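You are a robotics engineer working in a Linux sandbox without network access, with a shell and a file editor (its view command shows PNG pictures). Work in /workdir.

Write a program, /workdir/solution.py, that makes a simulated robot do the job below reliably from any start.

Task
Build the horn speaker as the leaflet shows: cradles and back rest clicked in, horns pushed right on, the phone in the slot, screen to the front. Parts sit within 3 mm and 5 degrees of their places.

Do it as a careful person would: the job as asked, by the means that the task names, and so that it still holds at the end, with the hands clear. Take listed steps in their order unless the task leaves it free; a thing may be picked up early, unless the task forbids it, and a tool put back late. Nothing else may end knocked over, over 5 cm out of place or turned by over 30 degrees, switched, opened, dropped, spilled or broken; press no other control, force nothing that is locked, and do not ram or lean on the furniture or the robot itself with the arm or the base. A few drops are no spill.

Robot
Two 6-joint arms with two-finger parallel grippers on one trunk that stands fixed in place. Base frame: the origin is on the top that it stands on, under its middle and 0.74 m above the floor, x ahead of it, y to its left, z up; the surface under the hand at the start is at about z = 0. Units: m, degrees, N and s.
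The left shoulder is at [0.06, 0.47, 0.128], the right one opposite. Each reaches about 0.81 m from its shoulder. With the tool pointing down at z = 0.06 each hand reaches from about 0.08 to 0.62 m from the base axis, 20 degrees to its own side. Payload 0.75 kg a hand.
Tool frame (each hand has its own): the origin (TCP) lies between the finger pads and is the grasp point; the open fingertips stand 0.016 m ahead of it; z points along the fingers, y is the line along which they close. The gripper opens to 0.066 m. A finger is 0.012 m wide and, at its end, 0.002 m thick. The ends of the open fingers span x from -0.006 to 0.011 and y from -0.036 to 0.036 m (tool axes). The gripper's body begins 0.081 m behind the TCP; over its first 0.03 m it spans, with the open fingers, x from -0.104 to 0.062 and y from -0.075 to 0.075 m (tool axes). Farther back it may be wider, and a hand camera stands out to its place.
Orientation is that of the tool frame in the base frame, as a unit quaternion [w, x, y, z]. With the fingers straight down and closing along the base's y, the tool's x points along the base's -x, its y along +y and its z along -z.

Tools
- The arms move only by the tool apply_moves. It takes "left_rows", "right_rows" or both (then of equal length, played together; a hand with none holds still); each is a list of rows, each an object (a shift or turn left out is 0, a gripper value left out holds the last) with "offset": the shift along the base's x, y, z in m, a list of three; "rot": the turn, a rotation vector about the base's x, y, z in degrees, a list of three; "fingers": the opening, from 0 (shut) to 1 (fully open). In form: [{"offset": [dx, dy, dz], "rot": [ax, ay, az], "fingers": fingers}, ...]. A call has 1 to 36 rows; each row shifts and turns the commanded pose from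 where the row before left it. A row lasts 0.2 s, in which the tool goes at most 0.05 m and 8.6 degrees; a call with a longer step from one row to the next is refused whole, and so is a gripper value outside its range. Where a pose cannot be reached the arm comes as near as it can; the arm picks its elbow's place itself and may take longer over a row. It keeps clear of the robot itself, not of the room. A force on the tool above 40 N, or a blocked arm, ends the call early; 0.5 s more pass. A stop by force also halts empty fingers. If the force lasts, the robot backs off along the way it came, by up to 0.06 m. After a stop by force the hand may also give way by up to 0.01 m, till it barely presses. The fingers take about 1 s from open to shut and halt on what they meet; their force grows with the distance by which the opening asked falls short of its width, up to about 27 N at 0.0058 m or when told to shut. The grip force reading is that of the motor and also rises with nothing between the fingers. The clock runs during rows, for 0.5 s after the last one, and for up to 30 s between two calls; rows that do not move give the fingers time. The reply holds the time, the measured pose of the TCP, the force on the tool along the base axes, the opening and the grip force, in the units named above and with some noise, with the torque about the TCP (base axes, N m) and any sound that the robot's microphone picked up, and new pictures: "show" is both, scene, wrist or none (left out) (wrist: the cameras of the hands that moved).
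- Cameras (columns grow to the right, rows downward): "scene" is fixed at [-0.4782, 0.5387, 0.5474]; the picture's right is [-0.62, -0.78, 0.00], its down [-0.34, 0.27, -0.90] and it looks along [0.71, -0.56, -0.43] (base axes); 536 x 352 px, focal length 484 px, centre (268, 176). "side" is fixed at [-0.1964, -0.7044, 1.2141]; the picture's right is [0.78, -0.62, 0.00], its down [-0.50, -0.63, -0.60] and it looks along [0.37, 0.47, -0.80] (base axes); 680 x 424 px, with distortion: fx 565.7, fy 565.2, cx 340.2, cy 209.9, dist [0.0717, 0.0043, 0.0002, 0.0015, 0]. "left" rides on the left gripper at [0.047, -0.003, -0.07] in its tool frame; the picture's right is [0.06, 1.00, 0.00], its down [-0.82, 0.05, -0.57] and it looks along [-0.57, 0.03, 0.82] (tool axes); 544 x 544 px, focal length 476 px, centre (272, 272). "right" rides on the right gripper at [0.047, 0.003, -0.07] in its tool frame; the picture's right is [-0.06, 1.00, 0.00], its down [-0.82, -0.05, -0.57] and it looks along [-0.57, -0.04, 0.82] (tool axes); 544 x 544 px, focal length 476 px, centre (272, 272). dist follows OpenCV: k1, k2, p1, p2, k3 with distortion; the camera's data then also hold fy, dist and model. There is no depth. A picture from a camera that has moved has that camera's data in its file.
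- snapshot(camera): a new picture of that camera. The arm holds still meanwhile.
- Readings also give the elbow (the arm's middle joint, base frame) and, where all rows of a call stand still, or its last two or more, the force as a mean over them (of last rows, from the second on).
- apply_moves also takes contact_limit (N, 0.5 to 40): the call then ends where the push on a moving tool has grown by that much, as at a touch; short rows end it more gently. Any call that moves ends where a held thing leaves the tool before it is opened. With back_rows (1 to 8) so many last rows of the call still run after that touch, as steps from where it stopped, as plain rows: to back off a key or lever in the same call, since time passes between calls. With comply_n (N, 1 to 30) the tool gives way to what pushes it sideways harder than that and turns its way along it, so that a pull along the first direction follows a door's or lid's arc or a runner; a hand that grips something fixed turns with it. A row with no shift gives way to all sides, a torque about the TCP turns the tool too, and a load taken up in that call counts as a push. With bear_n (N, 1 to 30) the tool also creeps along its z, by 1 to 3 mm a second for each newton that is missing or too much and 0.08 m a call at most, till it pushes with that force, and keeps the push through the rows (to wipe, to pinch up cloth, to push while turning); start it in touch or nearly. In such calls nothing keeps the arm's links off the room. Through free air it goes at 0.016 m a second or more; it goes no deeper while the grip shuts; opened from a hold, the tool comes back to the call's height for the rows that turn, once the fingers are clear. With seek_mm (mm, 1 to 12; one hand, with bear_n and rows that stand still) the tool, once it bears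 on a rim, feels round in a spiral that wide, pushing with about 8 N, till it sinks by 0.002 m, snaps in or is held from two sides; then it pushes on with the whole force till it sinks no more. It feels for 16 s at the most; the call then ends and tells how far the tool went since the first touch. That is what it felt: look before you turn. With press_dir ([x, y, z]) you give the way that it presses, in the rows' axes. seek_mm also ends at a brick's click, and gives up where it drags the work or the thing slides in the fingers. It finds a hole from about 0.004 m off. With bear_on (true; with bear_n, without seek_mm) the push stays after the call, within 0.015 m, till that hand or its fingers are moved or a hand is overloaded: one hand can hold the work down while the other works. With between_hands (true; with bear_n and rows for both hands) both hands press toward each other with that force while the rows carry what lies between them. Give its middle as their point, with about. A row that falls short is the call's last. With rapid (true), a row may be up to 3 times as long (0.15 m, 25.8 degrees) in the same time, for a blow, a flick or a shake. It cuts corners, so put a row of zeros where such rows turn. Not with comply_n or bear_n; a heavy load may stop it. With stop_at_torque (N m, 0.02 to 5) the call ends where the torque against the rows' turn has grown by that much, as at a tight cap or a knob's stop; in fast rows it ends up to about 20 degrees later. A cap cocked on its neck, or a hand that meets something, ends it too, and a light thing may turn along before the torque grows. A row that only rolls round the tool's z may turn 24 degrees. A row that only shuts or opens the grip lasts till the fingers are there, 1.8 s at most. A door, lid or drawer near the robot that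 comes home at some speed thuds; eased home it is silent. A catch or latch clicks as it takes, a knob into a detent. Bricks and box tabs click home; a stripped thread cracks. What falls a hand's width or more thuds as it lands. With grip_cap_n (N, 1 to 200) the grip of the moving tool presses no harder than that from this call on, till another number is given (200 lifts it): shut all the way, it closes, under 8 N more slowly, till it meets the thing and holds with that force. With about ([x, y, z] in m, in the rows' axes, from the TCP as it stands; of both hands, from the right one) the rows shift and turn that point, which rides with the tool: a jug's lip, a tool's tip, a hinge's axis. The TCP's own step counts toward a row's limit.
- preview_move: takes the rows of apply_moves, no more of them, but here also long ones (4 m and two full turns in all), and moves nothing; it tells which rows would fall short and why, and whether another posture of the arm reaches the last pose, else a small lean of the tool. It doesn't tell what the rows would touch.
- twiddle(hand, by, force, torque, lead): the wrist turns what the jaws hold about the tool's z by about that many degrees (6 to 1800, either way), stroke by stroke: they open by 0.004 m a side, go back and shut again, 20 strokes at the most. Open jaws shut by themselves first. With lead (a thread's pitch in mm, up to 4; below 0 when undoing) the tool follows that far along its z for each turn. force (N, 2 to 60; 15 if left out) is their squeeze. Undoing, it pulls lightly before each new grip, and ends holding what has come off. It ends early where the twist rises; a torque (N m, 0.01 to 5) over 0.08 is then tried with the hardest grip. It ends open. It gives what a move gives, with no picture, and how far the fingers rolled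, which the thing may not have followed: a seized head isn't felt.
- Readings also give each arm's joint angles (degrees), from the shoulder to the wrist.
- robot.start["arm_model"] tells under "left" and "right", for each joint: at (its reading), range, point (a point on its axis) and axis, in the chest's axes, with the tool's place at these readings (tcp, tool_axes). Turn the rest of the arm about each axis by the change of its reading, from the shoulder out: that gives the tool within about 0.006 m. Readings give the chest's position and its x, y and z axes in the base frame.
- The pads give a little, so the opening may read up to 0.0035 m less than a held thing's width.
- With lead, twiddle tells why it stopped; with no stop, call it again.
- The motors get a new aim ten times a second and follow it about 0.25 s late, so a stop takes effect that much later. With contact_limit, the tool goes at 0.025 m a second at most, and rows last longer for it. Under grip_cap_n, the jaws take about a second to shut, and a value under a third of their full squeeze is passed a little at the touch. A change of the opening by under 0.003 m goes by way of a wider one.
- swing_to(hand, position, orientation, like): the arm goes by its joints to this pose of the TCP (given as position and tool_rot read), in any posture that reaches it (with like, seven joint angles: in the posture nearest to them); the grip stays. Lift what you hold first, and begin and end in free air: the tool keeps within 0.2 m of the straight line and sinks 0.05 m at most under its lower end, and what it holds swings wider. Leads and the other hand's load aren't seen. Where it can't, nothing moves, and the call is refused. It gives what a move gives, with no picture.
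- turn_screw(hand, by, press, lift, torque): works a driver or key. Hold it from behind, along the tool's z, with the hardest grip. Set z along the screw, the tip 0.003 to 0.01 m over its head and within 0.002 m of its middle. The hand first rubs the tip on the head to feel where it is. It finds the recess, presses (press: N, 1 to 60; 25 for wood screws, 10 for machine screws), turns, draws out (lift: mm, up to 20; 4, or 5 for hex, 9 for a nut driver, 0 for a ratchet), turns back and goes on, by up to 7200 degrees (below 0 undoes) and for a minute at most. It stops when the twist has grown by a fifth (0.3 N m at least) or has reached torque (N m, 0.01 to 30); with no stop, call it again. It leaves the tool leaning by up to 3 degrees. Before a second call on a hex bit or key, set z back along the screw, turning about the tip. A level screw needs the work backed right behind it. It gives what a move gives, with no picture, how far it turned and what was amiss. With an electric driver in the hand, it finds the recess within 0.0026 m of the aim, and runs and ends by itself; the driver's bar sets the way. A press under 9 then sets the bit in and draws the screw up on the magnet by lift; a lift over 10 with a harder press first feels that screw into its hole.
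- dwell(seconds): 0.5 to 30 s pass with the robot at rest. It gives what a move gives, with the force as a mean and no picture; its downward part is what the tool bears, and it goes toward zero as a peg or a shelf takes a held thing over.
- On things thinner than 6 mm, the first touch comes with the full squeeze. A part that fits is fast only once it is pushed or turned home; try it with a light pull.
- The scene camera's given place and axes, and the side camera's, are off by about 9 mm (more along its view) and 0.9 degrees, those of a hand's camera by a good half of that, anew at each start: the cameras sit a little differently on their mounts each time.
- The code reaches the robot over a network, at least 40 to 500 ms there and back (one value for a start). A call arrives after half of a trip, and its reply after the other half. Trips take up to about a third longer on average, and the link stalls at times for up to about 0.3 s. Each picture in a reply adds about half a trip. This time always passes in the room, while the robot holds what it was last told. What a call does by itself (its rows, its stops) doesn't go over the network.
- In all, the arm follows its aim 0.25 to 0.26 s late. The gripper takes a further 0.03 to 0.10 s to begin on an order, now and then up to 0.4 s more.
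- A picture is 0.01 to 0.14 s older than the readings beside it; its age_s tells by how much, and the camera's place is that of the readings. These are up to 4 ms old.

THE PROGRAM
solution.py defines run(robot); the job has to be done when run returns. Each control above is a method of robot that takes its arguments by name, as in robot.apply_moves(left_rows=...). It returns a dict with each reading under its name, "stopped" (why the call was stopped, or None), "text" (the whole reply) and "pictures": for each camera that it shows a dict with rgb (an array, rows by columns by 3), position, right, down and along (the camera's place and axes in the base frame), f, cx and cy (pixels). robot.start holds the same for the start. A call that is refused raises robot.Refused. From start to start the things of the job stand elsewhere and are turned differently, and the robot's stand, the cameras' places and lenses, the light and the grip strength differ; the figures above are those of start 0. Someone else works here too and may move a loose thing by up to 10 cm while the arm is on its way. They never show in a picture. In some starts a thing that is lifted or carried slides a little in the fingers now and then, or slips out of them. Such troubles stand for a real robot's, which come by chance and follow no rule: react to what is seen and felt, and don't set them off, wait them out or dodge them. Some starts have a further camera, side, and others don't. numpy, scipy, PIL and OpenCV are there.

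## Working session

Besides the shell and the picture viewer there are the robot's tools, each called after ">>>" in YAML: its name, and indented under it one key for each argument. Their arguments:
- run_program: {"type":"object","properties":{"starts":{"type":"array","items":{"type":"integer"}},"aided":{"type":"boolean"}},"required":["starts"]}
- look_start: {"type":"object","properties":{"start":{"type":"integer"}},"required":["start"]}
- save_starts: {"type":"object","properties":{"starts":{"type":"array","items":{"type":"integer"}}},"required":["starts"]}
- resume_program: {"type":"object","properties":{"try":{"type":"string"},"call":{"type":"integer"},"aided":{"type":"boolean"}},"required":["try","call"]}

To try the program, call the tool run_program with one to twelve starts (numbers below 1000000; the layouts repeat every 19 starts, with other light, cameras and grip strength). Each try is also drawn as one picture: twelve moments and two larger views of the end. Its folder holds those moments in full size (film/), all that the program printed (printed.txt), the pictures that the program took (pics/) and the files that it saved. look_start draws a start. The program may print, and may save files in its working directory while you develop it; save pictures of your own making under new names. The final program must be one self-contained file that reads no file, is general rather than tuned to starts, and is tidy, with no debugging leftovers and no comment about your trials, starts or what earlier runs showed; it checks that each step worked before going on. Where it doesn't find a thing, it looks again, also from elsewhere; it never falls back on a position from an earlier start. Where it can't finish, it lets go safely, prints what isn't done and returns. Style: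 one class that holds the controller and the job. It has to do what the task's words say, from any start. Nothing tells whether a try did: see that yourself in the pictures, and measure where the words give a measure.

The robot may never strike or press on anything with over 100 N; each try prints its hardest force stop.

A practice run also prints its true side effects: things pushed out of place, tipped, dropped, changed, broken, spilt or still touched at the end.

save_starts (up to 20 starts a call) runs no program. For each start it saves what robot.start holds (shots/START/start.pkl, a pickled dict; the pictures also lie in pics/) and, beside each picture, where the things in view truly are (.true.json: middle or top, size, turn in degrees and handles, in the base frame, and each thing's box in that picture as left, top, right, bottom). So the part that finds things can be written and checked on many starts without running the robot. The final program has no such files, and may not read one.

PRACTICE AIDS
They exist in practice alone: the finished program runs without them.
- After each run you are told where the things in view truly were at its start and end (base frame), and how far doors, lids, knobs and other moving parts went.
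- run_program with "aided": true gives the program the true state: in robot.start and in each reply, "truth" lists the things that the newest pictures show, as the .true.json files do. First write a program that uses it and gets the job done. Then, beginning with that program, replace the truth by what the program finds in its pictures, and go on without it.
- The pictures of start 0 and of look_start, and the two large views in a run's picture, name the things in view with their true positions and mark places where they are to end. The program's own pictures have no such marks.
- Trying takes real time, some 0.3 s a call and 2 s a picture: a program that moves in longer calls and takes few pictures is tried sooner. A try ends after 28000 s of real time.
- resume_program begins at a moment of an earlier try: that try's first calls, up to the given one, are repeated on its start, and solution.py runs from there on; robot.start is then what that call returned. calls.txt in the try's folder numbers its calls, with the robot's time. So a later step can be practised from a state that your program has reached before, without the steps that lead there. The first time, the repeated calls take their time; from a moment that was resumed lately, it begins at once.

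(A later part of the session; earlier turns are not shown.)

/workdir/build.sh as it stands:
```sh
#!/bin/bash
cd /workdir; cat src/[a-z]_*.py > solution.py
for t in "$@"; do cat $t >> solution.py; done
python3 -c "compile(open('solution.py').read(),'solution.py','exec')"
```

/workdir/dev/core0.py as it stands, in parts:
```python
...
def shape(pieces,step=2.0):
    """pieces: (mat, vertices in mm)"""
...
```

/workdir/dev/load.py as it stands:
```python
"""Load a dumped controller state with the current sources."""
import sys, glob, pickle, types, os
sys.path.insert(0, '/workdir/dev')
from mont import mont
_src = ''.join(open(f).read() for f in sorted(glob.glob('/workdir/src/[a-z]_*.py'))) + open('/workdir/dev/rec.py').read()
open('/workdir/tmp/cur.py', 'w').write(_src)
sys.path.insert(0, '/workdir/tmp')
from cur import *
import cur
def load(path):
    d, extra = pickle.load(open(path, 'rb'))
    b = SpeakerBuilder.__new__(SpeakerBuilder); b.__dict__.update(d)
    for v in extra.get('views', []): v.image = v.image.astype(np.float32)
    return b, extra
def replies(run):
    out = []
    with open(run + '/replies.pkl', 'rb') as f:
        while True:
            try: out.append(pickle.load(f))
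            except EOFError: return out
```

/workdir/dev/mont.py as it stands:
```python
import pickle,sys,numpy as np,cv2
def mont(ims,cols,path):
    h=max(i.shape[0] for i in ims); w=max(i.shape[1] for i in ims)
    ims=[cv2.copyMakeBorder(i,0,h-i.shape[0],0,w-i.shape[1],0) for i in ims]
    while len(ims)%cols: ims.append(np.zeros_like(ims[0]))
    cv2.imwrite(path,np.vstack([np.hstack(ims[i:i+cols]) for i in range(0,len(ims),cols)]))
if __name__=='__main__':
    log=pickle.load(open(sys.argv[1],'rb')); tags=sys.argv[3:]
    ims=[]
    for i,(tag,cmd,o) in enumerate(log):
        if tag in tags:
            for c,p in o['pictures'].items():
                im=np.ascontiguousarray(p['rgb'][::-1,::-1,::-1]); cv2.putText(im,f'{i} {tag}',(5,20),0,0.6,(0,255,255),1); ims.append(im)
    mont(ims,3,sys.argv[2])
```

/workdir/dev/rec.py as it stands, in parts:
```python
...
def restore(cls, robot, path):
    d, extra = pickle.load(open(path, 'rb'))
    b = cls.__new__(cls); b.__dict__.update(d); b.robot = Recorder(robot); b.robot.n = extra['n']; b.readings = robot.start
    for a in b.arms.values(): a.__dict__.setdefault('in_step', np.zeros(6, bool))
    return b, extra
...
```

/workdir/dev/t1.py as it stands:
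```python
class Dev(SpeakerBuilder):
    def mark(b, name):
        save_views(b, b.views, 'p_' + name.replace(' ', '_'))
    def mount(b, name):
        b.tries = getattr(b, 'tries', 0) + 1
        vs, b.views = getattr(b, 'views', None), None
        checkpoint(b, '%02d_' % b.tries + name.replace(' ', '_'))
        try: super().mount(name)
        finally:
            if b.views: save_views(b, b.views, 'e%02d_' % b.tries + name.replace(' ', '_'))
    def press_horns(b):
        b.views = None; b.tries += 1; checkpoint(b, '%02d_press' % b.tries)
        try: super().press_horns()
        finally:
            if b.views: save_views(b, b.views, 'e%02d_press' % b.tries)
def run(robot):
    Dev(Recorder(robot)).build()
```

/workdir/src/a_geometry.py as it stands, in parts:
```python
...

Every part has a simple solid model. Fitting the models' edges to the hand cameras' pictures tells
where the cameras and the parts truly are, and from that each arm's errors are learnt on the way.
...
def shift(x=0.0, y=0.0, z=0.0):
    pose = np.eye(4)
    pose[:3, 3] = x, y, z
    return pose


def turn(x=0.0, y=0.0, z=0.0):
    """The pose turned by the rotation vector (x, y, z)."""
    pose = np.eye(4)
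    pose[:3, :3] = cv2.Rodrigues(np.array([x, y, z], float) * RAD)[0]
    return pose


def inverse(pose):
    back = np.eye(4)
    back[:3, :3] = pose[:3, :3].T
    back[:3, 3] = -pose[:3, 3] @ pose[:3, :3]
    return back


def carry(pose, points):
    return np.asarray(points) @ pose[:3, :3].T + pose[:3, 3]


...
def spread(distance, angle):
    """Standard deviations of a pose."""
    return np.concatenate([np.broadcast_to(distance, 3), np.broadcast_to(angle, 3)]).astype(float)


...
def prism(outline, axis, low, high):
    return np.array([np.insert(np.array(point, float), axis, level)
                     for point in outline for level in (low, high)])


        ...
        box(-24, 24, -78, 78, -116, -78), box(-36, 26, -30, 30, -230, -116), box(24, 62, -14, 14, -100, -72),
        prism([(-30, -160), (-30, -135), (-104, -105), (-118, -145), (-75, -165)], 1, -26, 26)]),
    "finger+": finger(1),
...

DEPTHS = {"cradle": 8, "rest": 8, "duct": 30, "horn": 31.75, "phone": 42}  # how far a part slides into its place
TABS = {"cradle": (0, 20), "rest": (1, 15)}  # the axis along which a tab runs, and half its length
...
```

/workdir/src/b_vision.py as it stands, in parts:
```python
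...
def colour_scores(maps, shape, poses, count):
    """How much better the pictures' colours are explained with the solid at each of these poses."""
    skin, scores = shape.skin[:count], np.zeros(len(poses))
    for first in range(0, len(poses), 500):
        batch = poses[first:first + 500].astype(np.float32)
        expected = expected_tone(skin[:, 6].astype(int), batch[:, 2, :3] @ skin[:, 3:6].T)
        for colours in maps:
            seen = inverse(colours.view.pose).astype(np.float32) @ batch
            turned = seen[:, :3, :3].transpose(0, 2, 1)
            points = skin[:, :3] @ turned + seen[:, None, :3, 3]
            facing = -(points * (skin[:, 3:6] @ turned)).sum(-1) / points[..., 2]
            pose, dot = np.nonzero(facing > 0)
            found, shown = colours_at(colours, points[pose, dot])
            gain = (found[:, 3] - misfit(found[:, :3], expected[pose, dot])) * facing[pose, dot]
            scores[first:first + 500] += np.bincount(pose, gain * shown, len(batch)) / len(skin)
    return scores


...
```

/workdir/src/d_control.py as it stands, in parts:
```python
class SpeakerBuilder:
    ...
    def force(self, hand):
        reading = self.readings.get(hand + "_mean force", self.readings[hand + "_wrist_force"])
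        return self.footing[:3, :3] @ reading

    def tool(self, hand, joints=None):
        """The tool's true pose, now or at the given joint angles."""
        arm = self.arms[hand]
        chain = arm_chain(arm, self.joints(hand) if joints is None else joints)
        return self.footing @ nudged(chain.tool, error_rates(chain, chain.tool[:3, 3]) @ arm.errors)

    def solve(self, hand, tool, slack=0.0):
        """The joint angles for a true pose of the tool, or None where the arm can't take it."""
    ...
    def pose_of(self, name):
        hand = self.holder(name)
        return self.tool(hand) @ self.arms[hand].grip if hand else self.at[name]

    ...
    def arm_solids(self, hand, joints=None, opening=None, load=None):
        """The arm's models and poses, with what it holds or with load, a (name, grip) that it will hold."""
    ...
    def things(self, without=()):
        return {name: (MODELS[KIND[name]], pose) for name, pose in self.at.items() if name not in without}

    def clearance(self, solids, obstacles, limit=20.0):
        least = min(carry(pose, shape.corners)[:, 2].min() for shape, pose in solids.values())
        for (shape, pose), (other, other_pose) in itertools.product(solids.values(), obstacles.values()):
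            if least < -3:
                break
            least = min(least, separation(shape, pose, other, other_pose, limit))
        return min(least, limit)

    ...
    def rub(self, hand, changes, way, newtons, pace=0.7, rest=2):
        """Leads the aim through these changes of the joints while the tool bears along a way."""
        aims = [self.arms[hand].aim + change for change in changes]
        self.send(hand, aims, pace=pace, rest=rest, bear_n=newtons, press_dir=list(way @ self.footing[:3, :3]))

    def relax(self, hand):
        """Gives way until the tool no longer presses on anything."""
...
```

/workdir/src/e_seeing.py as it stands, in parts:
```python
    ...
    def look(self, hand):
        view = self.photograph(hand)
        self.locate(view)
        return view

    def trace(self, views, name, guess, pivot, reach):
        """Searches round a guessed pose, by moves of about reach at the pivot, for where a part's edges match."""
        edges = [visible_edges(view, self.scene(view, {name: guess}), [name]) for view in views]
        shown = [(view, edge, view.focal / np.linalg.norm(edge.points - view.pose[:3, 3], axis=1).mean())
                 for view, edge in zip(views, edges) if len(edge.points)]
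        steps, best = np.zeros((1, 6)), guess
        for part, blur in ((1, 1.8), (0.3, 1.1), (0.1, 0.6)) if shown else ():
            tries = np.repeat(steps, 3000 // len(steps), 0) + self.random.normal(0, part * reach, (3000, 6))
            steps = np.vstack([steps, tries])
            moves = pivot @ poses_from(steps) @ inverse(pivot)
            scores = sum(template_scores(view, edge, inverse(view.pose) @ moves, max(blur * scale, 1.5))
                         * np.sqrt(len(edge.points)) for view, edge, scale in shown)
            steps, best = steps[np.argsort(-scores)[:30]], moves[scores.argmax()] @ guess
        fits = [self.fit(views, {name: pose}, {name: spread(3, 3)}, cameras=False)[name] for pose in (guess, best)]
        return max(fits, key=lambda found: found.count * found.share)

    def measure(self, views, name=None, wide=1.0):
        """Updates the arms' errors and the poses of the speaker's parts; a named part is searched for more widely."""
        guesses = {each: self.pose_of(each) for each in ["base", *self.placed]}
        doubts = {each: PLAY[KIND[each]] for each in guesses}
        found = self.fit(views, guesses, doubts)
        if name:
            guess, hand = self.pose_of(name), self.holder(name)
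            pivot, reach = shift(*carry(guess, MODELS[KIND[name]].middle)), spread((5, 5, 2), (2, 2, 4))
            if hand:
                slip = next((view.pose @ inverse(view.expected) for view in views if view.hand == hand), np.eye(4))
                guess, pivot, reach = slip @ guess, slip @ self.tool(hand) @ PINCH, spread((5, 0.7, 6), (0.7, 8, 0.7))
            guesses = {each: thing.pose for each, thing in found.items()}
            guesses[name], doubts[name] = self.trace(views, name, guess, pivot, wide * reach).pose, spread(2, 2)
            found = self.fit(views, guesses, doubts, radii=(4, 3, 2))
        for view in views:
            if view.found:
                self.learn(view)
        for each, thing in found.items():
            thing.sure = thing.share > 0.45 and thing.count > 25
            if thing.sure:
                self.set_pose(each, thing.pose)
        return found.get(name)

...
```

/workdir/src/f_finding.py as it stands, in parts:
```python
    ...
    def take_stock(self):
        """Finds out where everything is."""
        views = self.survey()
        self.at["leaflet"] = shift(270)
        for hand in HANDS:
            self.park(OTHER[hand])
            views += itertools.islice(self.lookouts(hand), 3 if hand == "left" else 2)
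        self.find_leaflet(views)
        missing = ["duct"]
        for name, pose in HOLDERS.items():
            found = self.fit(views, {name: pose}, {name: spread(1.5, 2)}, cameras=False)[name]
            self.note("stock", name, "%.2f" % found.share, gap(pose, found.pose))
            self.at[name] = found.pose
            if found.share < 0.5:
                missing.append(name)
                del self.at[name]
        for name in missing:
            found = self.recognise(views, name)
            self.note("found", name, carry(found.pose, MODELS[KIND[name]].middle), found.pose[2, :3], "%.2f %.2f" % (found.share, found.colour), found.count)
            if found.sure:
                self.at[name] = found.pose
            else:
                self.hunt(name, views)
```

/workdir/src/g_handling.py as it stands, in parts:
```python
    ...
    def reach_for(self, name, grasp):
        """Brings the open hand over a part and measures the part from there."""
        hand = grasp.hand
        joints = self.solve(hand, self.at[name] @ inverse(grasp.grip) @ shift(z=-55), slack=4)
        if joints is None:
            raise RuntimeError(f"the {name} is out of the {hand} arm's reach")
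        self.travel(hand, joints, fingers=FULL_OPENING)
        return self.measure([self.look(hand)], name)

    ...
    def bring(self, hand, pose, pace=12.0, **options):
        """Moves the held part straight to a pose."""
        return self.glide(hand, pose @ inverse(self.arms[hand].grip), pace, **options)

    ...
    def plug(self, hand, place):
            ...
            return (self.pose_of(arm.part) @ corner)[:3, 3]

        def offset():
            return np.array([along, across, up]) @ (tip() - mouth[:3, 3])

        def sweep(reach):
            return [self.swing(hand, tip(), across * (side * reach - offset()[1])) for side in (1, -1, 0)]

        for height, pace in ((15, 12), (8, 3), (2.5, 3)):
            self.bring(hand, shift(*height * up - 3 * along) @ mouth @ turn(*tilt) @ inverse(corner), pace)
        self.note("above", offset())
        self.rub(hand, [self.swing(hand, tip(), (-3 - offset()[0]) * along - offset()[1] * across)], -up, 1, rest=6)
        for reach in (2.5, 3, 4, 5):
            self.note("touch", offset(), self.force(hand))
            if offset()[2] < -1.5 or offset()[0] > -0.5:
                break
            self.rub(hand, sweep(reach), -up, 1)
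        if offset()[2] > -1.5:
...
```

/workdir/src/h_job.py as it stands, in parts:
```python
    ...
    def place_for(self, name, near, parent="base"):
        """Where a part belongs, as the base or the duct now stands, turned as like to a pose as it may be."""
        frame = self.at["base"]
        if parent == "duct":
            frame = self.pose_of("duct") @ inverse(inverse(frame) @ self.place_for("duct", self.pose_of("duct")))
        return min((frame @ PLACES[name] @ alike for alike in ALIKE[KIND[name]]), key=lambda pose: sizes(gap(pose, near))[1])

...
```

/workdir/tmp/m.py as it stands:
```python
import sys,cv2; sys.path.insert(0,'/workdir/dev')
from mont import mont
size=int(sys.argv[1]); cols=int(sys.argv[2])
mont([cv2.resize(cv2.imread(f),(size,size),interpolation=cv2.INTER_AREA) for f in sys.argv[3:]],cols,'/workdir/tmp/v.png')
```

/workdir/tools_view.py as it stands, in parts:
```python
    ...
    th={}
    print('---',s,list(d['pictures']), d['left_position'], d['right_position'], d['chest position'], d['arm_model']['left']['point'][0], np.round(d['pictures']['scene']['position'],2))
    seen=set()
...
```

```bash
cd /workdir && cat > tmp/q.py <<'E'
import sys; sys.path.insert(0,'/workdir/dev')
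from load import *
R=replies('runs/024_start9')
for i in range(40,56):
    n,kw,o=R[i]
    print(i,{k:v for k,v in kw.items() if 'rows' not in k}, len(kw.get('right_rows',kw.get('left_rows',[]))), 'R' if 'right_rows' in kw else 'L', o['time_s'], np.array(o['right_position'])*1000, o['right_wrist_force'], o.get('right_mean force'))
print(R[47][2]['text']); print(R[48][2]['text'])
E
python3 tmp/q.py; sed -n 1,5p runs/024_start9/calls.txt | cut -c1-200
```

```text
40 {} 3 R 111.4 [176.3   9.3  65.5] [-0.1, 1.1, 0.6] None
41 {} 15 L 115.2 [176.4   8.7  63.8] [-0.2, 0.7, -0.4] None
42 {'show': 'wrist'} 1 L 116.0 [176.5   8.6  63.7] [0.5, 0.5, 0.3] [-0.06, 0.26, 0.44]
43 {} 35 L 124.2 [176.6   8.3  63. ] [-0.3, 0.8, 0.9] None
44 {'show': 'wrist'} 1 L 125.0 [176.7   8.2  62.9] [0.2, -0.1, 0.1] [-0.25, -0.27, 0.23]
45 {'show': 'wrist'} 1 R 126.5 [176.7   8.2  62.8] [0.1, 0.5, 0.6] [-0.31, -0.42, 0.06]
46 {} 3 R 131.0 [176.   10.4  70.5] [-1.8, -3.4, -0.9] None
47 {} 5 R 132.7 [176.   10.5  63.6] [0.3, 0.3, 1.3] None
48 {} 2 R 133.8 [176.6  11.3  59. ] [0.3, 0.3, 2.0] None
49 {'bear_n': 1, 'press_dir': [np.float64(2.570055529385476e-05), np.float64(6.540091290697937e-05), np.float64(-0.9999999975311004)]} 7 R 135.8 [176.9  11.   58.8] [-0.3, 0.1, 3.5] [-0.44, -0.31, 3.48]
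50 {'bear_n': 1, 'press_dir': [np.float64(2.570055529385476e-05), np.float64(6.540091290697937e-05), np.float64(-0.9999999975311004)]} 16 R 139.7 [176.4   8.6  59.6] [-1.9, -2.0, 0.7] [-1.02, -2.49, 1.24]
51 {'bear_n': 1, 'press_dir': [np.float64(2.570055529385476e-05), np.float64(6.540091290697937e-05), np.float64(-0.9999999975311004)]} 22 R 144.8 [177.1  10.5  60.1] [-0.8, -1.8, 1.3] [-1.03, -1.81, 1.6]
52 {'bear_n': 1, 'press_dir': [np.float64(2.570055529385476e-05), np.float64(6.540091290697937e-05), np.float64(-0.9999999975311004)]} 23 R 150.1 [178.7  12.6  60.3] [0.6, 0.3, -0.4] [0.18, -0.07, 0.02]
53 {'bear_n': 1, 'press_dir': [np.float64(2.570055529385476e-05), np.float64(6.540091290697937e-05), np.float64(-0.9999999975311004)]} 26 R 155.9 [177.6  10.6  60.5] [-0.1, 0.2, 0.7] [0.32, -0.11, 0.39]
54 {} 3 R 157.2 [177.6  10.5  60.4] [0.2, -0.4, 0.5] [-0.08, -0.05, 0.6]
55 {} 6 R 159.3 [177.5   9.3  62.9] [0.5, 0.7, -1.7] None
time_s: 132.7
left_position: [0.0971, 0.0727, 0.1145]
left_tool_rot: [0.254, 0.433, 0.86, -0.096]
left_wrist_force: [-0.2, 0.4, 0.2]
left_wrist_torque: [0.05, 0.04, 0.01]
left_opening: 0.066
left_gripper_force: 0.1
left_joint angles: [96.0, -0.1, 0.0, 118.7, -33.8, 44.7, 63.4]
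left_elbow: [0.0554, 0.4121, 0.4273]
right_position: [0.176, 0.0105, 0.0636]
right_tool_rot: [-0.082, 0.001, 0.995, 0.048]
right_wrist_force: [0.3, 0.3, 1.3]
right_wrist_torque: [-0.04, -0.01, -0.04]
right_opening: 0.0049
right_gripper_force: 32.7
right_joint angles: [72.1, 30.0, 0.0, 79.1, 11.5, 69.0, 68.3]
right_elbow: [0.1215, -0.2784, 0.3578]
right joints allow a turn about the tool's z of: [100.0, -240.0]
chest position: [-0.0001, -0.0001, 0.1281]
chest axes: [[1.0, 0.0, 0.0], [0.0, 1.0, 0.0], [0.0, 0.0, 1.0]]
time_s: 133.8
left_position: [0.0972, 0.0728, 0.1144]
left_tool_rot: [0.254, 0.433, 0.86, -0.096]
left_wrist_force: [-0.7, 0.2, 1.3]
left_wrist_torque: [0.0, -0.01, 0.01]
left_opening: 0.066
left_gripper_force: 0.0
left_joint angles: [96.0, -0.1, 0.0, 118.7, -33.8, 44.7, 63.4]
left_elbow: [0.0554, 0.4121, 0.4273]
right_position: [0.1766, 0.0113, 0.059]
right_tool_rot: [-0.082, 0.001, 0.995, 0.048]
right_wrist_force: [0.3, 0.3, 2.0]
right_wrist_torque: [0.0, -0.1, -0.06]
right_opening: 0.0049
right_gripper_force: 32.3
right_joint angles: [72.1, 30.5, 0.0, 79.2, 11.5, 68.4, 68.2]
right_elbow: [0.1233, -0.2727, 0.3574]
right joints allow a turn about the tool's z of: [100.0, -240.0]
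chest position: [-0.0001, -0.0001, 0.1281]
chest axes: [[1.0, 0.0, 0.0], [0.0, 1.0, 0.0], [0.0, 0.0, 1.0]]
1 7.1 s apply_moves
2 11.2 s apply_moves
3 15.3 s apply_moves
4 16.2 s apply_moves
5 18.2 s apply_moves
```

```bash
cd /workdir && python3 - <<'E'
import re
p='src/b_vision.py'; s=open(p).read()
s=s.replace("facing = -(points * (skin[:, 3:6] @ turned)).sum(-1) / points[..., 2]","facing = -(points * (skin[:, 3:6] @ turned)).sum(-1) / np.maximum(points[..., 2], 20)")
open(p,'w').write(s)
E
cat > dev/t2.py <<'E'
def run(robot):
    b, e = restore(SpeakerBuilder, robot, '/workdir/runs/024_start9/ck_02_left_cradle.pkl')
    hand='right'; arm=b.arms[hand]; place=b.place_for('left cradle', arm.grasp.place)
    axis, half = TABS['cradle']; along, up = place[:3, axis], place[:3, 2]
    corner = shift(20); mouth = place @ corner @ shift(z=8); tilt=np.cross((0,0,7),np.eye(3)[axis])
    def off(): return (b.pose_of(arm.part) @ corner)[:3,3]-mouth[:3,3]
    for n in (1,1.5,2,3,4):
        for h in (15,8,5):
            b.bring(hand, shift(*h*up-3*along+(0,4,0)) @ mouth @ turn(*tilt) @ inverse(corner), 4)
        print('n',n,off(),b.force(hand))
        for i in range(4):
            b.rub(hand, [], -up, n, rest=5); print('   ',off(),b.force(hand), b.readings['time_s'], [l for l in b.readings['text'].split('\n') if ':' not in l[:25]])
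        b.relax(hand)
E
./build.sh dev/rec.py dev/t2.py
```

```text
(no output)
```

>>> resume_program:
  try: "024_start9"
  call: 55

```text
start 9: the program ran to its end; ended at 233 s after 50 calls; force stops 0; side effects: sp cheek0 is still touched; sp rest is still touched; picture: runs/025_start9/film.png
truly, at the start (base frame, m): grey sound duct middle [0.285, 0.236, 0.035], turned 72.0 degrees; orange horn middle [0.171, 0.23, 0.053], turned -90.0 degrees; orange horn middle [0.171, -0.32, 0.053], turned -90.0 degrees; teal phone middle [0.303, -0.11, 0.071], turned -90.0 degrees; notched cradle middle [0.283, -0.235, 0.04], turned -90.0 degrees; notched cradle middle [0.283, -0.29, 0.04], turned -90.0 degrees; padded back rest middle [0.293, 0.025, 0.073], turned -90.0 degrees; speaker leaflet middle [0.482, -0.019, 0.133], turned -88.0 degrees; speaker parts board middle [0.215, -0.045, 0.022], turned -90.0 degrees; slotted speaker base middle [0.18, -0.045, 0.015], turned -90.0 degrees
truly, at the end (base frame, m): grey sound duct middle [0.285, 0.236, 0.035], turned 72.0 degrees; orange horn middle [0.17, 0.23, 0.053], turned -90.0 degrees; orange horn middle [0.171, -0.32, 0.053], turned -90.0 degrees; teal phone middle [0.303, -0.11, 0.071], turned -90.0 degrees; notched cradle middle [0.183, 0.002, 0.056], turned -90.0 degrees; notched cradle middle [0.283, -0.29, 0.04], turned -90.0 degrees; padded back rest middle [0.293, 0.025, 0.073], turned -90.0 degrees; slotted speaker base middle [0.18, -0.045, 0.015], turned -90.0 degrees; speaker parts board middle [0.215, -0.045, 0.022], turned -90.0 degrees; speaker leaflet middle [0.482, -0.019, 0.133], turned -88.0 degrees; projector base middle [0.345, -0.045, -0.303], turned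 -90.0 degrees
14 -0.09  2.24] 165.3 ["right joints allow a turn about the tool's z of: [100.0, -240.0]"]
    [-4.23  2.8   3.42] [-0.3  -0.95  3.92] 167.0 ["right joints allow a turn about the tool's z of: [100.0, -240.0]"]
    [-4.62  1.8   3.9 ] [ 0.18 -0.83  2.67] 168.8 ["right joints allow a turn about the tool's z of: [100.0, -240.0]"]
    [-4.72  1.8   4.  ] [ 0.34 -0.98  1.34] 170.5 ["right joints allow a turn about the tool's z of: [100.0, -240.0]"]
n 1.5 [-3.26  2.48  4.18] [-0.58 -1.21  1.1 ]
    [-3.05  3.4   3.04] [-0.33 -1.6   2.05] 177.9 ["right joints allow a turn about the tool's z of: [100.0, -240.0]"]
    [-3.11  2.93  2.94] [-0.4  -1.73  3.66] 179.6 ["right joints allow a turn about the tool's z of: [100.0, -240.0]"]
    [-2.98  2.66  3.28] [-0.46 -1.97  3.42] 181.3 ["right joints allow a turn about the tool's z of: [100.0, -240.0]"]
    [-2.98  2.76  3.28] [-0.28 -1.25  2.35] 182.9 ["right joints allow a turn about the tool's z of: [100.0, -240.0]"]
n 2 [-2.09  3.98  4.32] [0.69 0.31 0.2 ]
    [-1.04  5.62  3.31] [-0.04 -0.95  3.56] 192.7 ["right joints allow a turn about the tool's z of: [100.0, -240.0]"]
    [-1.32  3.73  3.41] [ 0.04 -0.94  5.5 ] 194.3 ["right joints allow a turn about the tool's z of: [100.0, -240.0]"]
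    [-1.67  3.25  3.51] [-0.13 -0.73  3.  ] 196.0 ["right joints allow a turn about the tool's z of: [100.0, -240.0]"]
    [-1.87  3.48  3.51] [ 0.09 -0.25  2.42] 197.7 ["right joints allow a turn about the tool's z of: [100.0, -240.0]"]
n 3 [-3.45  4.07  4.52] [0.57 1.91 0.6 ]
    [-1.3   6.25  2.04] [ 0.22 -0.18  4.18] 209.6 ["right joints allow a turn about the tool's z of: [100.0, -240.0]"]
    [-1.64  4.19  2.3 ] [ 0.04 -1.04  6.34] 211.3 ["right joints allow a turn about the tool's z of: [100.0, -240.0]"]
    [-1.83  3.99  2.5 ] [-0.02  0.5   4.31] 213.0 ["right joints allow a turn about the tool's z of: [100.0, -240.0]"]
    [-2.    3.95  2.53] [0.13 0.4  3.7 ] 214.6 ["right joints allow a turn about the tool's z of: [100.0, -240.0]"]
n 4 [-3.64  3.63  5.59] [-0.1  0.1  0.4]
    [0.23 5.79 2.2 ] [ 0.1  -0.76  5.26] 224.6 ["right joints allow a turn about the tool's z of: [100.0, -240.0]"]
    [0.11 4.6  2.5 ] [-0.06  0.03  6.88] 226.2 ["right joints allow a turn about the tool's z of: [100.0, -240.0]"]
    [0.12 4.6  2.6 ] [0.33 1.5  5.34] 227.9 ["right joints allow a turn about the tool's z of: [100.0, -240.0]"]
    [0.02 4.5  2.6 ] [0.14 1.54 5.01] 229.6 ["right joints allow a turn about the tool's z of: [100.0, -240.0]"]
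```

```bash
cd /workdir && cat > tmp/q.py <<'E'
import sys; sys.path.insert(0,'/workdir/dev')
from load import *
b,e=load('runs/024_start9/ck_02_left_cradle.pkl')
hand='right'; arm=b.arms[hand]; place=b.place_for('left cradle', arm.grasp.place)
print(place)
for s in (1,-1):
  for h in (5,2.5,0,-2):
    corner = shift(20*s); mouth = place @ corner @ shift(z=8); tilt=np.cross((0,0,7*s),(1,0,0))
    pose=shift(*h*place[:3,2]-3*s*place[:3,0]) @ mouth @ turn(*tilt) @ inverse(corner)
    j=b.solve(hand,pose@inverse(arm.grip))
    S=b.arm_solids(hand,j,load=(None,None))
    print(s,h,{n:round(b.clearance(S,{n:t}),1) for n,t in b.things().items() if b.clearance(S,{n:t})<19})
j=b.solve(hand,place@inverse(arm.grip)); S=b.arm_solids(hand,j,load=(None,None))
print({n:round(b.clearance(S,{n:t}),1) for n,t in b.things().items() if b.clearance(S,{n:t})<19})
E
python3 tmp/q.py; ls runs/025_start9 runs/025_start9/film; head -12 runs/025_start9/printed.txt | cut -c1-90
```

```text
[[ 1.    0.   -0.   -0.04]
 [-0.    1.   -0.   43.05]
 [ 0.    0.    1.   13.  ]
 [ 0.    0.    0.    1.  ]]
1 5 {'back rest': np.float64(7.9)}
1 2.5 {'base': np.float64(18.4), 'back rest': np.float64(5.8)}
1 0 {'base': np.float64(15.9), 'back rest': np.float64(4.3)}
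1 -2 {'base': np.float64(14.3), 'back rest': np.float64(3.4)}
-1 5 {}
-1 2.5 {'base': np.float64(18.9)}
-1 0 {'base': np.float64(16.6)}
-1 -2 {'base': np.float64(14.6)}
{'board': np.float64(18.6), 'base': np.float64(6.6), 'back rest': np.float64(10.1)}
runs/025_start9:
calls.txt
film
film.png
printed.txt
replies.pkl
solution.py

runs/025_start9/film:
00_0s.png
01_15s.png
02_32s.png
03_50s.png
04_85s.png
05_97s.png
06_116s.png
07_131s.png
08_159s.png
09_178s.png
10_210s.png
11_233s.png
n 1 [-4.02  3.19  3.92] [0.28 0.91 0.9 ]
    [-4.07  3.47  3.49] [ 0.14 -0.09  2.24] 165.3 ["right joints allow a turn about the to
    [-4.23  2.8   3.42] [-0.3  -0.95  3.92] 167.0 ["right joints allow a turn about the to
    [-4.62  1.8   3.9 ] [ 0.18 -0.83  2.67] 168.8 ["right joints allow a turn about the to
    [-4.72  1.8   4.  ] [ 0.34 -0.98  1.34] 170.5 ["right joints allow a turn about the to
n 1.5 [-3.26  2.48  4.18] [-0.58 -1.21  1.1 ]
    [-3.05  3.4   3.04] [-0.33 -1.6   2.05] 177.9 ["right joints allow a turn about the to
    [-3.11  2.93  2.94] [-0.4  -1.73  3.66] 179.6 ["right joints allow a turn about the to
    [-2.98  2.66  3.28] [-0.46 -1.97  3.42] 181.3 ["right joints allow a turn about the to
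    [-2.98  2.76  3.28] [-0.28 -1.25  2.35] 182.9 ["right joints allow a turn about the to
n 2 [-2.09  3.98  4.32] [0.69 0.31 0.2 ]
    [-1.04  5.62  3.31] [-0.04 -0.95  3.56] 192.7 ["right joints allow a turn about the to
```

View /workdir/runs/025_start9/film.png

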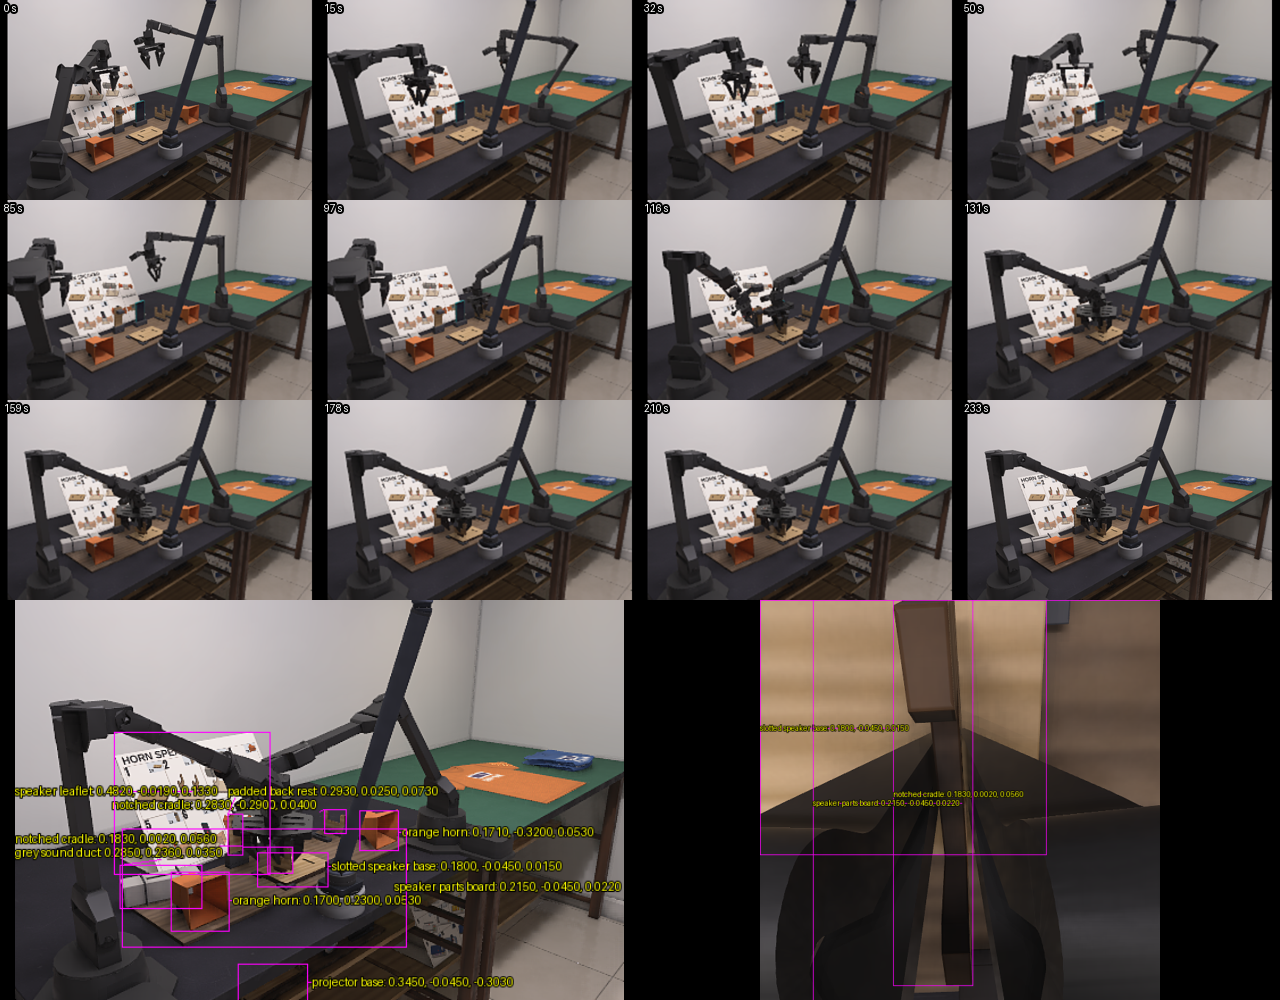

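```bash
cd /workdir && cat > tmp/q.py <<'E'
import sys; sys.path.insert(0,'/workdir/dev')
from load import *
b,e=load('runs/024_start9/ck_02_left_cradle.pkl')
R=replies('runs/025_start9')
b.readings=R[-3][2]
T=b.tool('right')
P=carry(b.at['back rest'],[(-3,-22,121),(-3,-17,126),(-3,17,126),(3,-17,126),(-29,-14.8,114),(-29,14.8,114),(-29,0,114)])
print(carry(inverse(T),P))
# overlay of the hand in the start pictures of the scene camera
import pickle
st=pickle.load(open('shots/9/start.pkl','rb')); 
R=replies('runs/024_start9')
ims=[]
for i,(n,kw,o) in enumerate(R):
    if i and 'pictures' in o and o['pictures']: print(i,list(o['pictures']))
E
python3 tmp/q.py | head -30; python3 tmp/m.py 640 2 runs/024_start9/p_left_cradle_0.png runs/024_start9/p_left_cradle_1.png
```

```text
[[-100.41    0.87  -90.07]
 [ -99.56    5.9   -94.97]
 [ -99.66   39.9   -94.76]
 [-105.47    5.89  -96.  ]
 [ -76.01    8.07  -78.67]
 [ -76.1    37.67  -78.48]
 [ -76.06   22.87  -78.57]]
4 ['left']
6 ['left']
8 ['left']
10 ['right']
12 ['right']
14 ['right']
17 ['left']
19 ['left']
21 ['left']
24 ['right']
26 ['right']
29 ['right']
42 ['left']
44 ['left']
45 ['right']
59 ['left']
62 ['left']
63 ['right']
77 ['left']
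80 ['left']
81 ['right']
95 ['left']
98 ['left']
```

```bash
cd /workdir && python3 - <<'E'
import cv2
im=cv2.imread('runs/025_start9/film/00_0s.png'); print(im.shape)
a=cv2.imread('runs/025_start9/film/04_85s.png'); c=cv2.imread('runs/025_start9/film/02_32s.png')
import numpy as np
h,w=im.shape[:2]
def crop(i,x0,x1,y0,y1): 
    z=i[int(y0*h):int(y1*h),int(x0*w):int(x1*w)]
    z=(255*(z/255.)**0.55).astype(np.uint8)
    return cv2.resize(z,(600,600),interpolation=cv2.INTER_CUBIC)
cv2.imwrite('tmp/v.png',np.hstack([crop(im,.36,.6,.05,.42),crop(a,.36,.62,.1,.48)]))
E
```

```text
(400, 640, 3)
```

View /workdir/tmp/v.png

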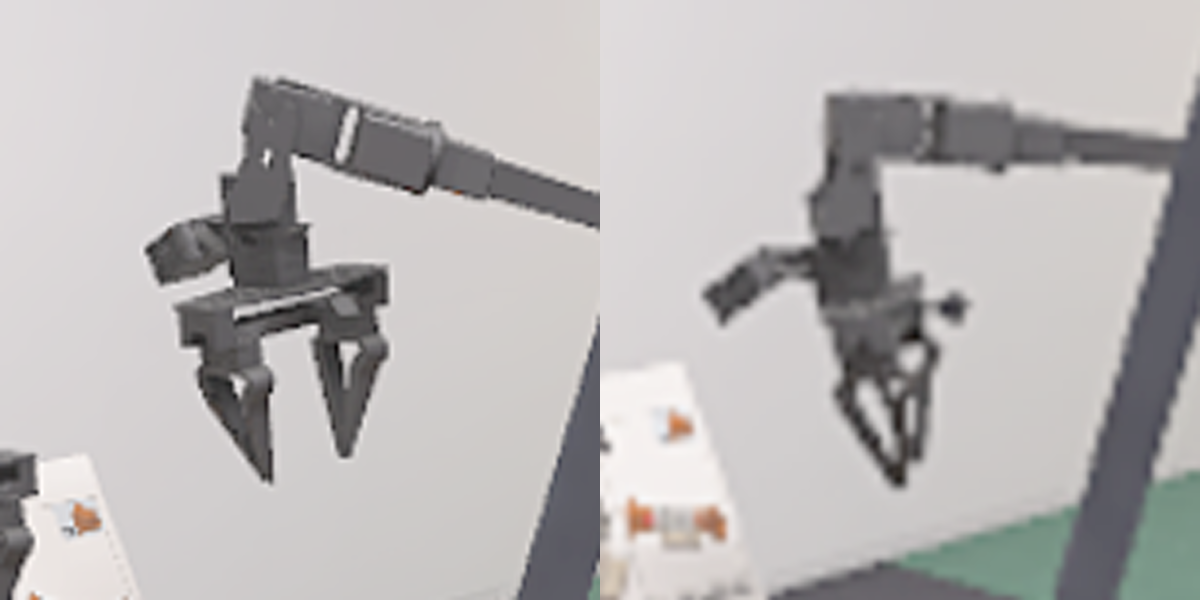

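```bash
cd /workdir && python3 - <<'E'
def sub(p,a,b,n=1):
    s=open(p).read(); assert s.count(a)>=1,(p,a); open(p,'w').write(s.replace(a,b))
sub('src/a_geometry.py',"prism([(-30, -160), (-30, -135), (-104, -105), (-118, -145), (-75, -165)], 1, -26, 26)","prism([(-30, -160), (-30, -127), (-103, -93), (-118, -125), (-75, -165)], 1, -26, 26)")
sub('src/a_geometry.py',"DEPTHS = {","RESTING = spread((2, 2, 0.4), (0.6, 0.6, 2))  # how far a part that lies or stands somewhere may be off\n\nDEPTHS = {")
sub('src/e_seeing.py',"def measure(self, views, name=None, wide=1.0):","def measure(self, views, name=None, wide=1.0, doubt=spread(2, 2)):")
sub('src/e_seeing.py',"""            guesses[name], doubts[name] = self.trace(views, name, guess, pivot, wide * reach).pose, spread(2, 2)
""","""            guesses[name], doubts[name] = self.trace(views, name, guess, pivot, wide * reach, doubt).pose, doubt
""")
sub('src/e_seeing.py',"def trace(self, views, name, guess, pivot, reach):","def trace(self, views, name, guess, pivot, reach, doubt):")
sub('src/e_seeing.py',"{name: spread(3, 3)}, cameras=False)[name] for pose in (guess, best)]","{name: 1.5 * doubt}, cameras=False)[name] for pose in (guess, best)]")
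sub('src/e_seeing.py',"spread((5, 5, 2), (2, 2, 4))","2.5 * doubt")
sub('src/g_handling.py',"return self.measure([self.look(hand)], name)","return self.measure([self.look(hand)], name, doubt=RESTING)")
sub('src/f_finding.py',"{name: spread(1.5, 2)}","{name: RESTING}")
sub('src/g_handling.py',"""        along, up = place[:3, axis], place[:3, 2]
        across = np.cross(up, along)
        corner = shift(*half * np.eye(3)[axis])
        mouth = place @ corner @ shift(z=8)
        tilt = np.cross((0, 0, 7), np.eye(3)[axis])
        self.snapped = False
""","""
        def tilted(way):
            return place @ shift(*(half - 3) * way) @ shift(z=6) @ turn(*np.cross((0, 0, 7), way)) @ shift(*-half * way)

        def room(way):
            joints = self.solve(hand, tilted(way) @ inverse(arm.grip), slack=4)
            return -np.inf if joints is None else self.clearance(self.arm_solids(hand, joints, load=(None, None)), self.things())

        way = max((np.eye(3)[axis], -np.eye(3)[axis]), key=room)
        along, up = place[:3, :3] @ way, place[:3, 2]
        across = np.cross(up, along)
        corner = shift(*half * way)
        mouth = place @ corner @ shift(z=8)
        self.snapped = False
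""")
sub('src/g_handling.py',"self.bring(hand, shift(*height * up - 3 * along) @ mouth @ turn(*tilt) @ inverse(corner), pace)","self.bring(hand, shift(*(height + 2) * up) @ tilted(way), pace)")
sub('src/g_handling.py',"for height, pace in ((15, 12), (8, 3), (2.5, 3)):","for height, pace in ((15, 12), (8, 3), (2, 3)):")
E
./build.sh dev/rec.py dev/t1.py
```

```text
(no output)
```

>>> run_program:
  starts: [3,9]
  aided: true

```text
start 3: the program ran to its end; ended at 733 s after 320 calls; force stops 0; side effects: none; picture: runs/026_start3/film.png
truly, at the start (base frame, m): grey sound duct middle [0.289, 0.252, 0.035], turned -106.0 degrees; orange horn middle [0.171, 0.33, 0.053], turned -90.0 degrees; orange horn middle [0.171, -0.22, 0.053], turned -90.0 degrees; teal phone middle [0.303, -0.01, 0.071], turned -90.0 degrees; notched cradle middle [0.283, -0.135, 0.04], turned -90.0 degrees; notched cradle middle [0.283, -0.19, 0.04], turned -90.0 degrees; padded back rest middle [0.293, 0.125, 0.073], turned -90.0 degrees; speaker leaflet middle [0.487, 0.025, 0.133], turned -78.0 degrees; speaker parts board middle [0.215, 0.055, 0.022], turned -90.0 degrees; slotted speaker base middle [0.18, 0.055, 0.015], turned -90.0 degrees
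truly, at the end (base frame, m): grey sound duct middle [0.18, 0.056, 0.069], turned -90.0 degrees; orange horn middle [0.181, 0.147, 0.068], turned -180.0 degrees; orange horn middle [0.18, -0.036, 0.068], turned 0.0 degrees; teal phone middle [0.18, 0.056, 0.112], turned -90.0 degrees; notched cradle middle [0.18, 0.099, 0.043], turned 90.0 degrees; notched cradle middle [0.18, 0.013, 0.043], turned -90.0 degrees; padded back rest middle [0.202, 0.056, 0.076], turned -90.0 degrees; slotted speaker base middle [0.18, 0.056, 0.015], turned -90.0 degrees; speaker parts board middle [0.215, 0.055, 0.022], turned -90.0 degrees
.5    0.1   -0.14] [-0.28 -2.7  69.53] [-0.44 -3.01 -0.64]
   on 19.75 [ -0.27 -20.45   0.99  -0.34   0.09  -0.2 ] [-0.27 -2.81 69.49] [-0.41 -3.18 -0.42]
   on 9 [ -0.09 -10.89   0.03  -0.41   0.17   0.17] [-0.47 -1.96 69.43] [-0.54 -2.39 -0.25]
   on 0.5 [ 0.26 -0.41  0.01 -0.27  0.17  0.2 ] [-0.47 -2.41 69.35] [-0.84 -3.03 -0.61]
   result 0.89 [ 0.64 -1.21 -1.37  2.6  -0.09  0.17] t 477
checkpoint 06_press call 202
   press [4.34 0.17] [ 1.15 -2.14  1.92  0.42 -0.26 -0.67] [2.28 2.19 1.52] [-0.56 -2.3   0.04] [-0.06  0.73 -0.91] [0.84 0.55 0.2 ]
   press [ 1.15 -2.61] [ 1.11 -0.44  0.95 -0.1  -0.03 -0.25] [ 1.55  0.71 -0.37] [0.43 2.17 1.41] [-0.16  4.99  1.16] [-0.79 -5.09  0.95]
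   press [-1.31 -0.75] [ 1.25  0.22  0.44  0.11 -0.01 -0.05] [ 1.78 -1.09  0.51] [0.73 0.97 0.17] [-0.51  6.93  3.88] [ 0.31 -4.57  4.7 ]
   pressed [ 0.28  0.51  0.08  0.4   0.1  -0.05] [ 0.25  0.3   0.15 -1.35  0.07  0.05] [0.67 0.48 0.36 0.06 0.04 0.06] [ 0.88  0.74 -0.42 -0.9  -0.01  0.28] [ 0.11  0.97 -0.22  0.13 -0.06 -0.12]
checkpoint 07_back_rest call 246
   back rest left cost 2.0 [ 0.  0. 95.] [ 0.  0. -1.] 64 64
   pick 0.79 152 [-0.18  0.16  0.25  0.02 -0.04 -0.29]
   present 0.75 449 [-0.36 -0.19 -0.75  0.1  -0.05 -0.34] [np.float64(0.86), np.float64(0.87), np.float64(0.96)]
   above [-3.    1.13  3.79]
   touch [-3.1  -0.08 -1.09] [-0.05 -0.28  1.07]
   touch [-2.6  -1.16 -4.08] [ 0.52 -0.68  2.57]
   push [-0.03 -0.95 -4.42] [ 0.15 -1.39  1.24] [-6.76  0.24  0.11]
   upright [ 0.18  0.02 -0.61 -0.25 -0.08 -0.3 ] [-0.6  -0.72  3.17] True
   press [ 0.19  0.03 -0.69 -0.14 -0.08 -0.3 ] [-0.66  2.05  3.43] True
   result 0.76 [-0.31  0.22 -0.55  0.21  0.53 -0.03] t 630
checkpoint 08_phone call 279
   phone left cost 0.1 [ 0.  0. 98.] [ 0. -0. -1.] 28 28
   pick 0.98 63 [-0.62  1.59 -0.61  1.03  0.4   0.01]
   present 0.79 532 [-0.86  0.01 -0.91  0.01 -0.82  0.1 ] [np.float64(0.94), np.float64(0.88), np.float64(0.89)]
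   above [-0.66  0.4  44.45  0.28  0.   -0.01]
   slide [ 0.21 -0.83 42.1  -0.61 -0.25 -0.15] [ 0.39 -1.4   2.5 ] True
   slide [-0.16  2.81 42.14 -0.44 -0.24 -0.08] [-0.88  2.81 -1.6 ] True
   glance [-1.47  5.75 42.25  0.87  0.53  0.1 ]
   feel [ 0.26  3.01 30.57  0.39  0.2   0.14] [-0.1  -0.73 -0.01]
   slide [-0.74  3.84  6.52  1.51  0.4  -0.03] [ 1.29 -1.21  3.8 ] False
   slide [ 0.3   0.06  6.41 -0.76 -0.28  0.12] [-0.11 -1.2   7.7 ] False
   glance [-0.12  1.96  1.04  0.48 -0.04  0.15]
   result 0.83 [ 0.97  1.56  1.33  0.57 -0.89  0.43] t 720

start 9: the program ran to its end; ended at 782 s after 329 calls; force stops 0; side effects: none; picture: runs/026_start9/film.png
truly, at the start (base frame, m): grey sound duct middle [0.285, 0.236, 0.035], turned 72.0 degrees; orange horn middle [0.171, 0.23, 0.053], turned -90.0 degrees; orange horn middle [0.171, -0.32, 0.053], turned -90.0 degrees; teal phone middle [0.303, -0.11, 0.071], turned -90.0 degrees; notched cradle middle [0.283, -0.235, 0.04], turned -90.0 degrees; notched cradle middle [0.283, -0.29, 0.04], turned -90.0 degrees; padded back rest middle [0.293, 0.025, 0.073], turned -90.0 degrees; speaker leaflet middle [0.482, -0.019, 0.133], turned -88.0 degrees; speaker parts board middle [0.215, -0.045, 0.022], turned -90.0 degrees; slotted speaker base middle [0.18, -0.045, 0.015], turned -90.0 degrees
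truly, at the end (base frame, m): grey sound duct middle [0.179, -0.045, 0.069], turned 90.0 degrees; orange horn middle [0.179, 0.046, 0.068], turned 180.0 degrees; orange horn middle [0.179, -0.136, 0.068], turned 0.0 degrees; teal phone middle [0.178, -0.045, 0.112], turned -90.0 degrees; notched cradle middle [0.179, -0.002, 0.043], turned -90.0 degrees; notched cradle middle [0.179, -0.088, 0.043], turned -90.0 degrees; padded back rest middle [0.201, -0.045, 0.076], turned -90.0 degrees; slotted speaker base middle [0.179, -0.045, 0.015], turned -90.0 degrees; speaker parts board middle [0.215, -0.045, 0.022], turned -90.0 degrees
ult 0.95 [-0.73 -0.67 -0.72  2.05 -0.    0.07] t 474
checkpoint 06_press call 202
   press [0.81 0.79] [-0.48 -0.07  0.38 -0.04  0.21  0.11] [-1.07  0.74 -1.01] [-0.85 -0.86 -0.74] [-0.04  1.73  0.33] [ 0.04 -2.66  0.37]
   press [-0.12 -0.88] [-0.49  0.26  0.25 -0.03 -0.04  0.05] [-0.19  0.14 -0.16] [-0.65  1.15  0.11] [-0.44  3.59  1.17] [ 0.13 -3.01  0.37]
   pressed [ 0.03 -0.14  0.11  1.03  0.07  0.08] [-0.01  0.48  0.15  0.08  0.04 -0.16] [-0.52  0.25  0.28  0.09  0.03  0.06] [-0.66 -0.15 -0.31 -0.39 -0.04  0.04] [-0.88  0.67 -0.43  0.39 -0.11 -0.01]
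checkpoint 07_back_rest call 234
   back rest left cost 2.0 [ 0.  0. 95.] [ 0.  0. -1.] 64 64
   pick 0.66 93 [-1.41 -3.37 -0.09 -1.85  0.62 -0.43]
   present 0.78 459 [-1.47  3.05 -0.52 -1.6  -0.85 -0.17] [np.float64(0.79), np.float64(0.87), np.float64(0.98)]
Trying again: the left arm can't reach.
checkpoint 08_back_rest call 253
   present 0.78 462 [-0.04 -0.41  0.07  0.23  0.01 -0.12] [np.float64(0.8), np.float64(0.89), np.float64(0.96)]
Trying again: the left arm can't reach.
checkpoint 09_back_rest call 261
   present 0.74 439 [ 0.01  0.04 -0.12 -0.02 -0.07  0.  ] [np.float64(0.79), np.float64(0.88), np.float64(0.97)]
Trying again: the left arm can't reach.
checkpoint 10_back_rest call 269
   present 0.77 448 [-0.19 -0.33 -0.01  0.18 -0.04  0.06] [np.float64(0.8), np.float64(0.87), np.float64(0.96)]
   above [-2.82  1.14  1.42]
   touch [-3.73  0.07 -2.34] [ 0.53 -1.    0.81]
   push [ 0.78  0.88 -4.37] [-0.59  0.81  0.38] [-6.55 -0.14  0.29]
   upright [ 0.05  0.8  -0.6  -0.44  0.01 -0.27] [-1.41  2.47  3.91] True
   press [ 0.15  0.73 -0.7  -0.32  0.01 -0.29] [-1.64  6.02  3.98] True
   result 0.77 [-0.26  0.11 -0.48  0.2   0.43 -0.17] t 686
checkpoint 11_phone call 292
   phone right cost 0.2 [ 0.  0. 98.] [ 0.  0. -1.] 28 28
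   pick 0.85 82 [-0.87 -0.15 -1.46 -0.37  0.53 -0.1 ]
   present 0.77 523 [-0.24  0.54 -1.72  0.19 -0.41  0.15] [np.float64(0.96), np.float64(0.96), np.float64(0.96)]
   above [-0.77  0.9  44.02 -0.08  0.4  -0.1 ]
   slide [ 1.45 -1.59 32.61 -0.46 -0.18 -0.02] [ 0.72  4.31 -0.9 ] False
   slide [ 0.44 -0.14 21.85  0.02 -0.15  0.09] [ 1.    5.42 -0.9 ] False
   slide [ 0.13 -0.84 11.79 -0.14  0.01 -0.15] [-0.2 -0.1  0.1] False
   slide [-0.49  0.18  1.46  0.18  0.21 -0.04] [-0.3  -0.21  0.5 ] False
   slide [-0.37 -1.02  1.39 -0.13  0.03  0.1 ] [-1.76 -2.53 -1.2 ] True
   glance [ 0.88 -2.57  1.64 -0.96 -0.48  0.15]
   result 0.89 [-0.57 -0.92  1.26 -0.4  -0.5  -0.03] t 766
```

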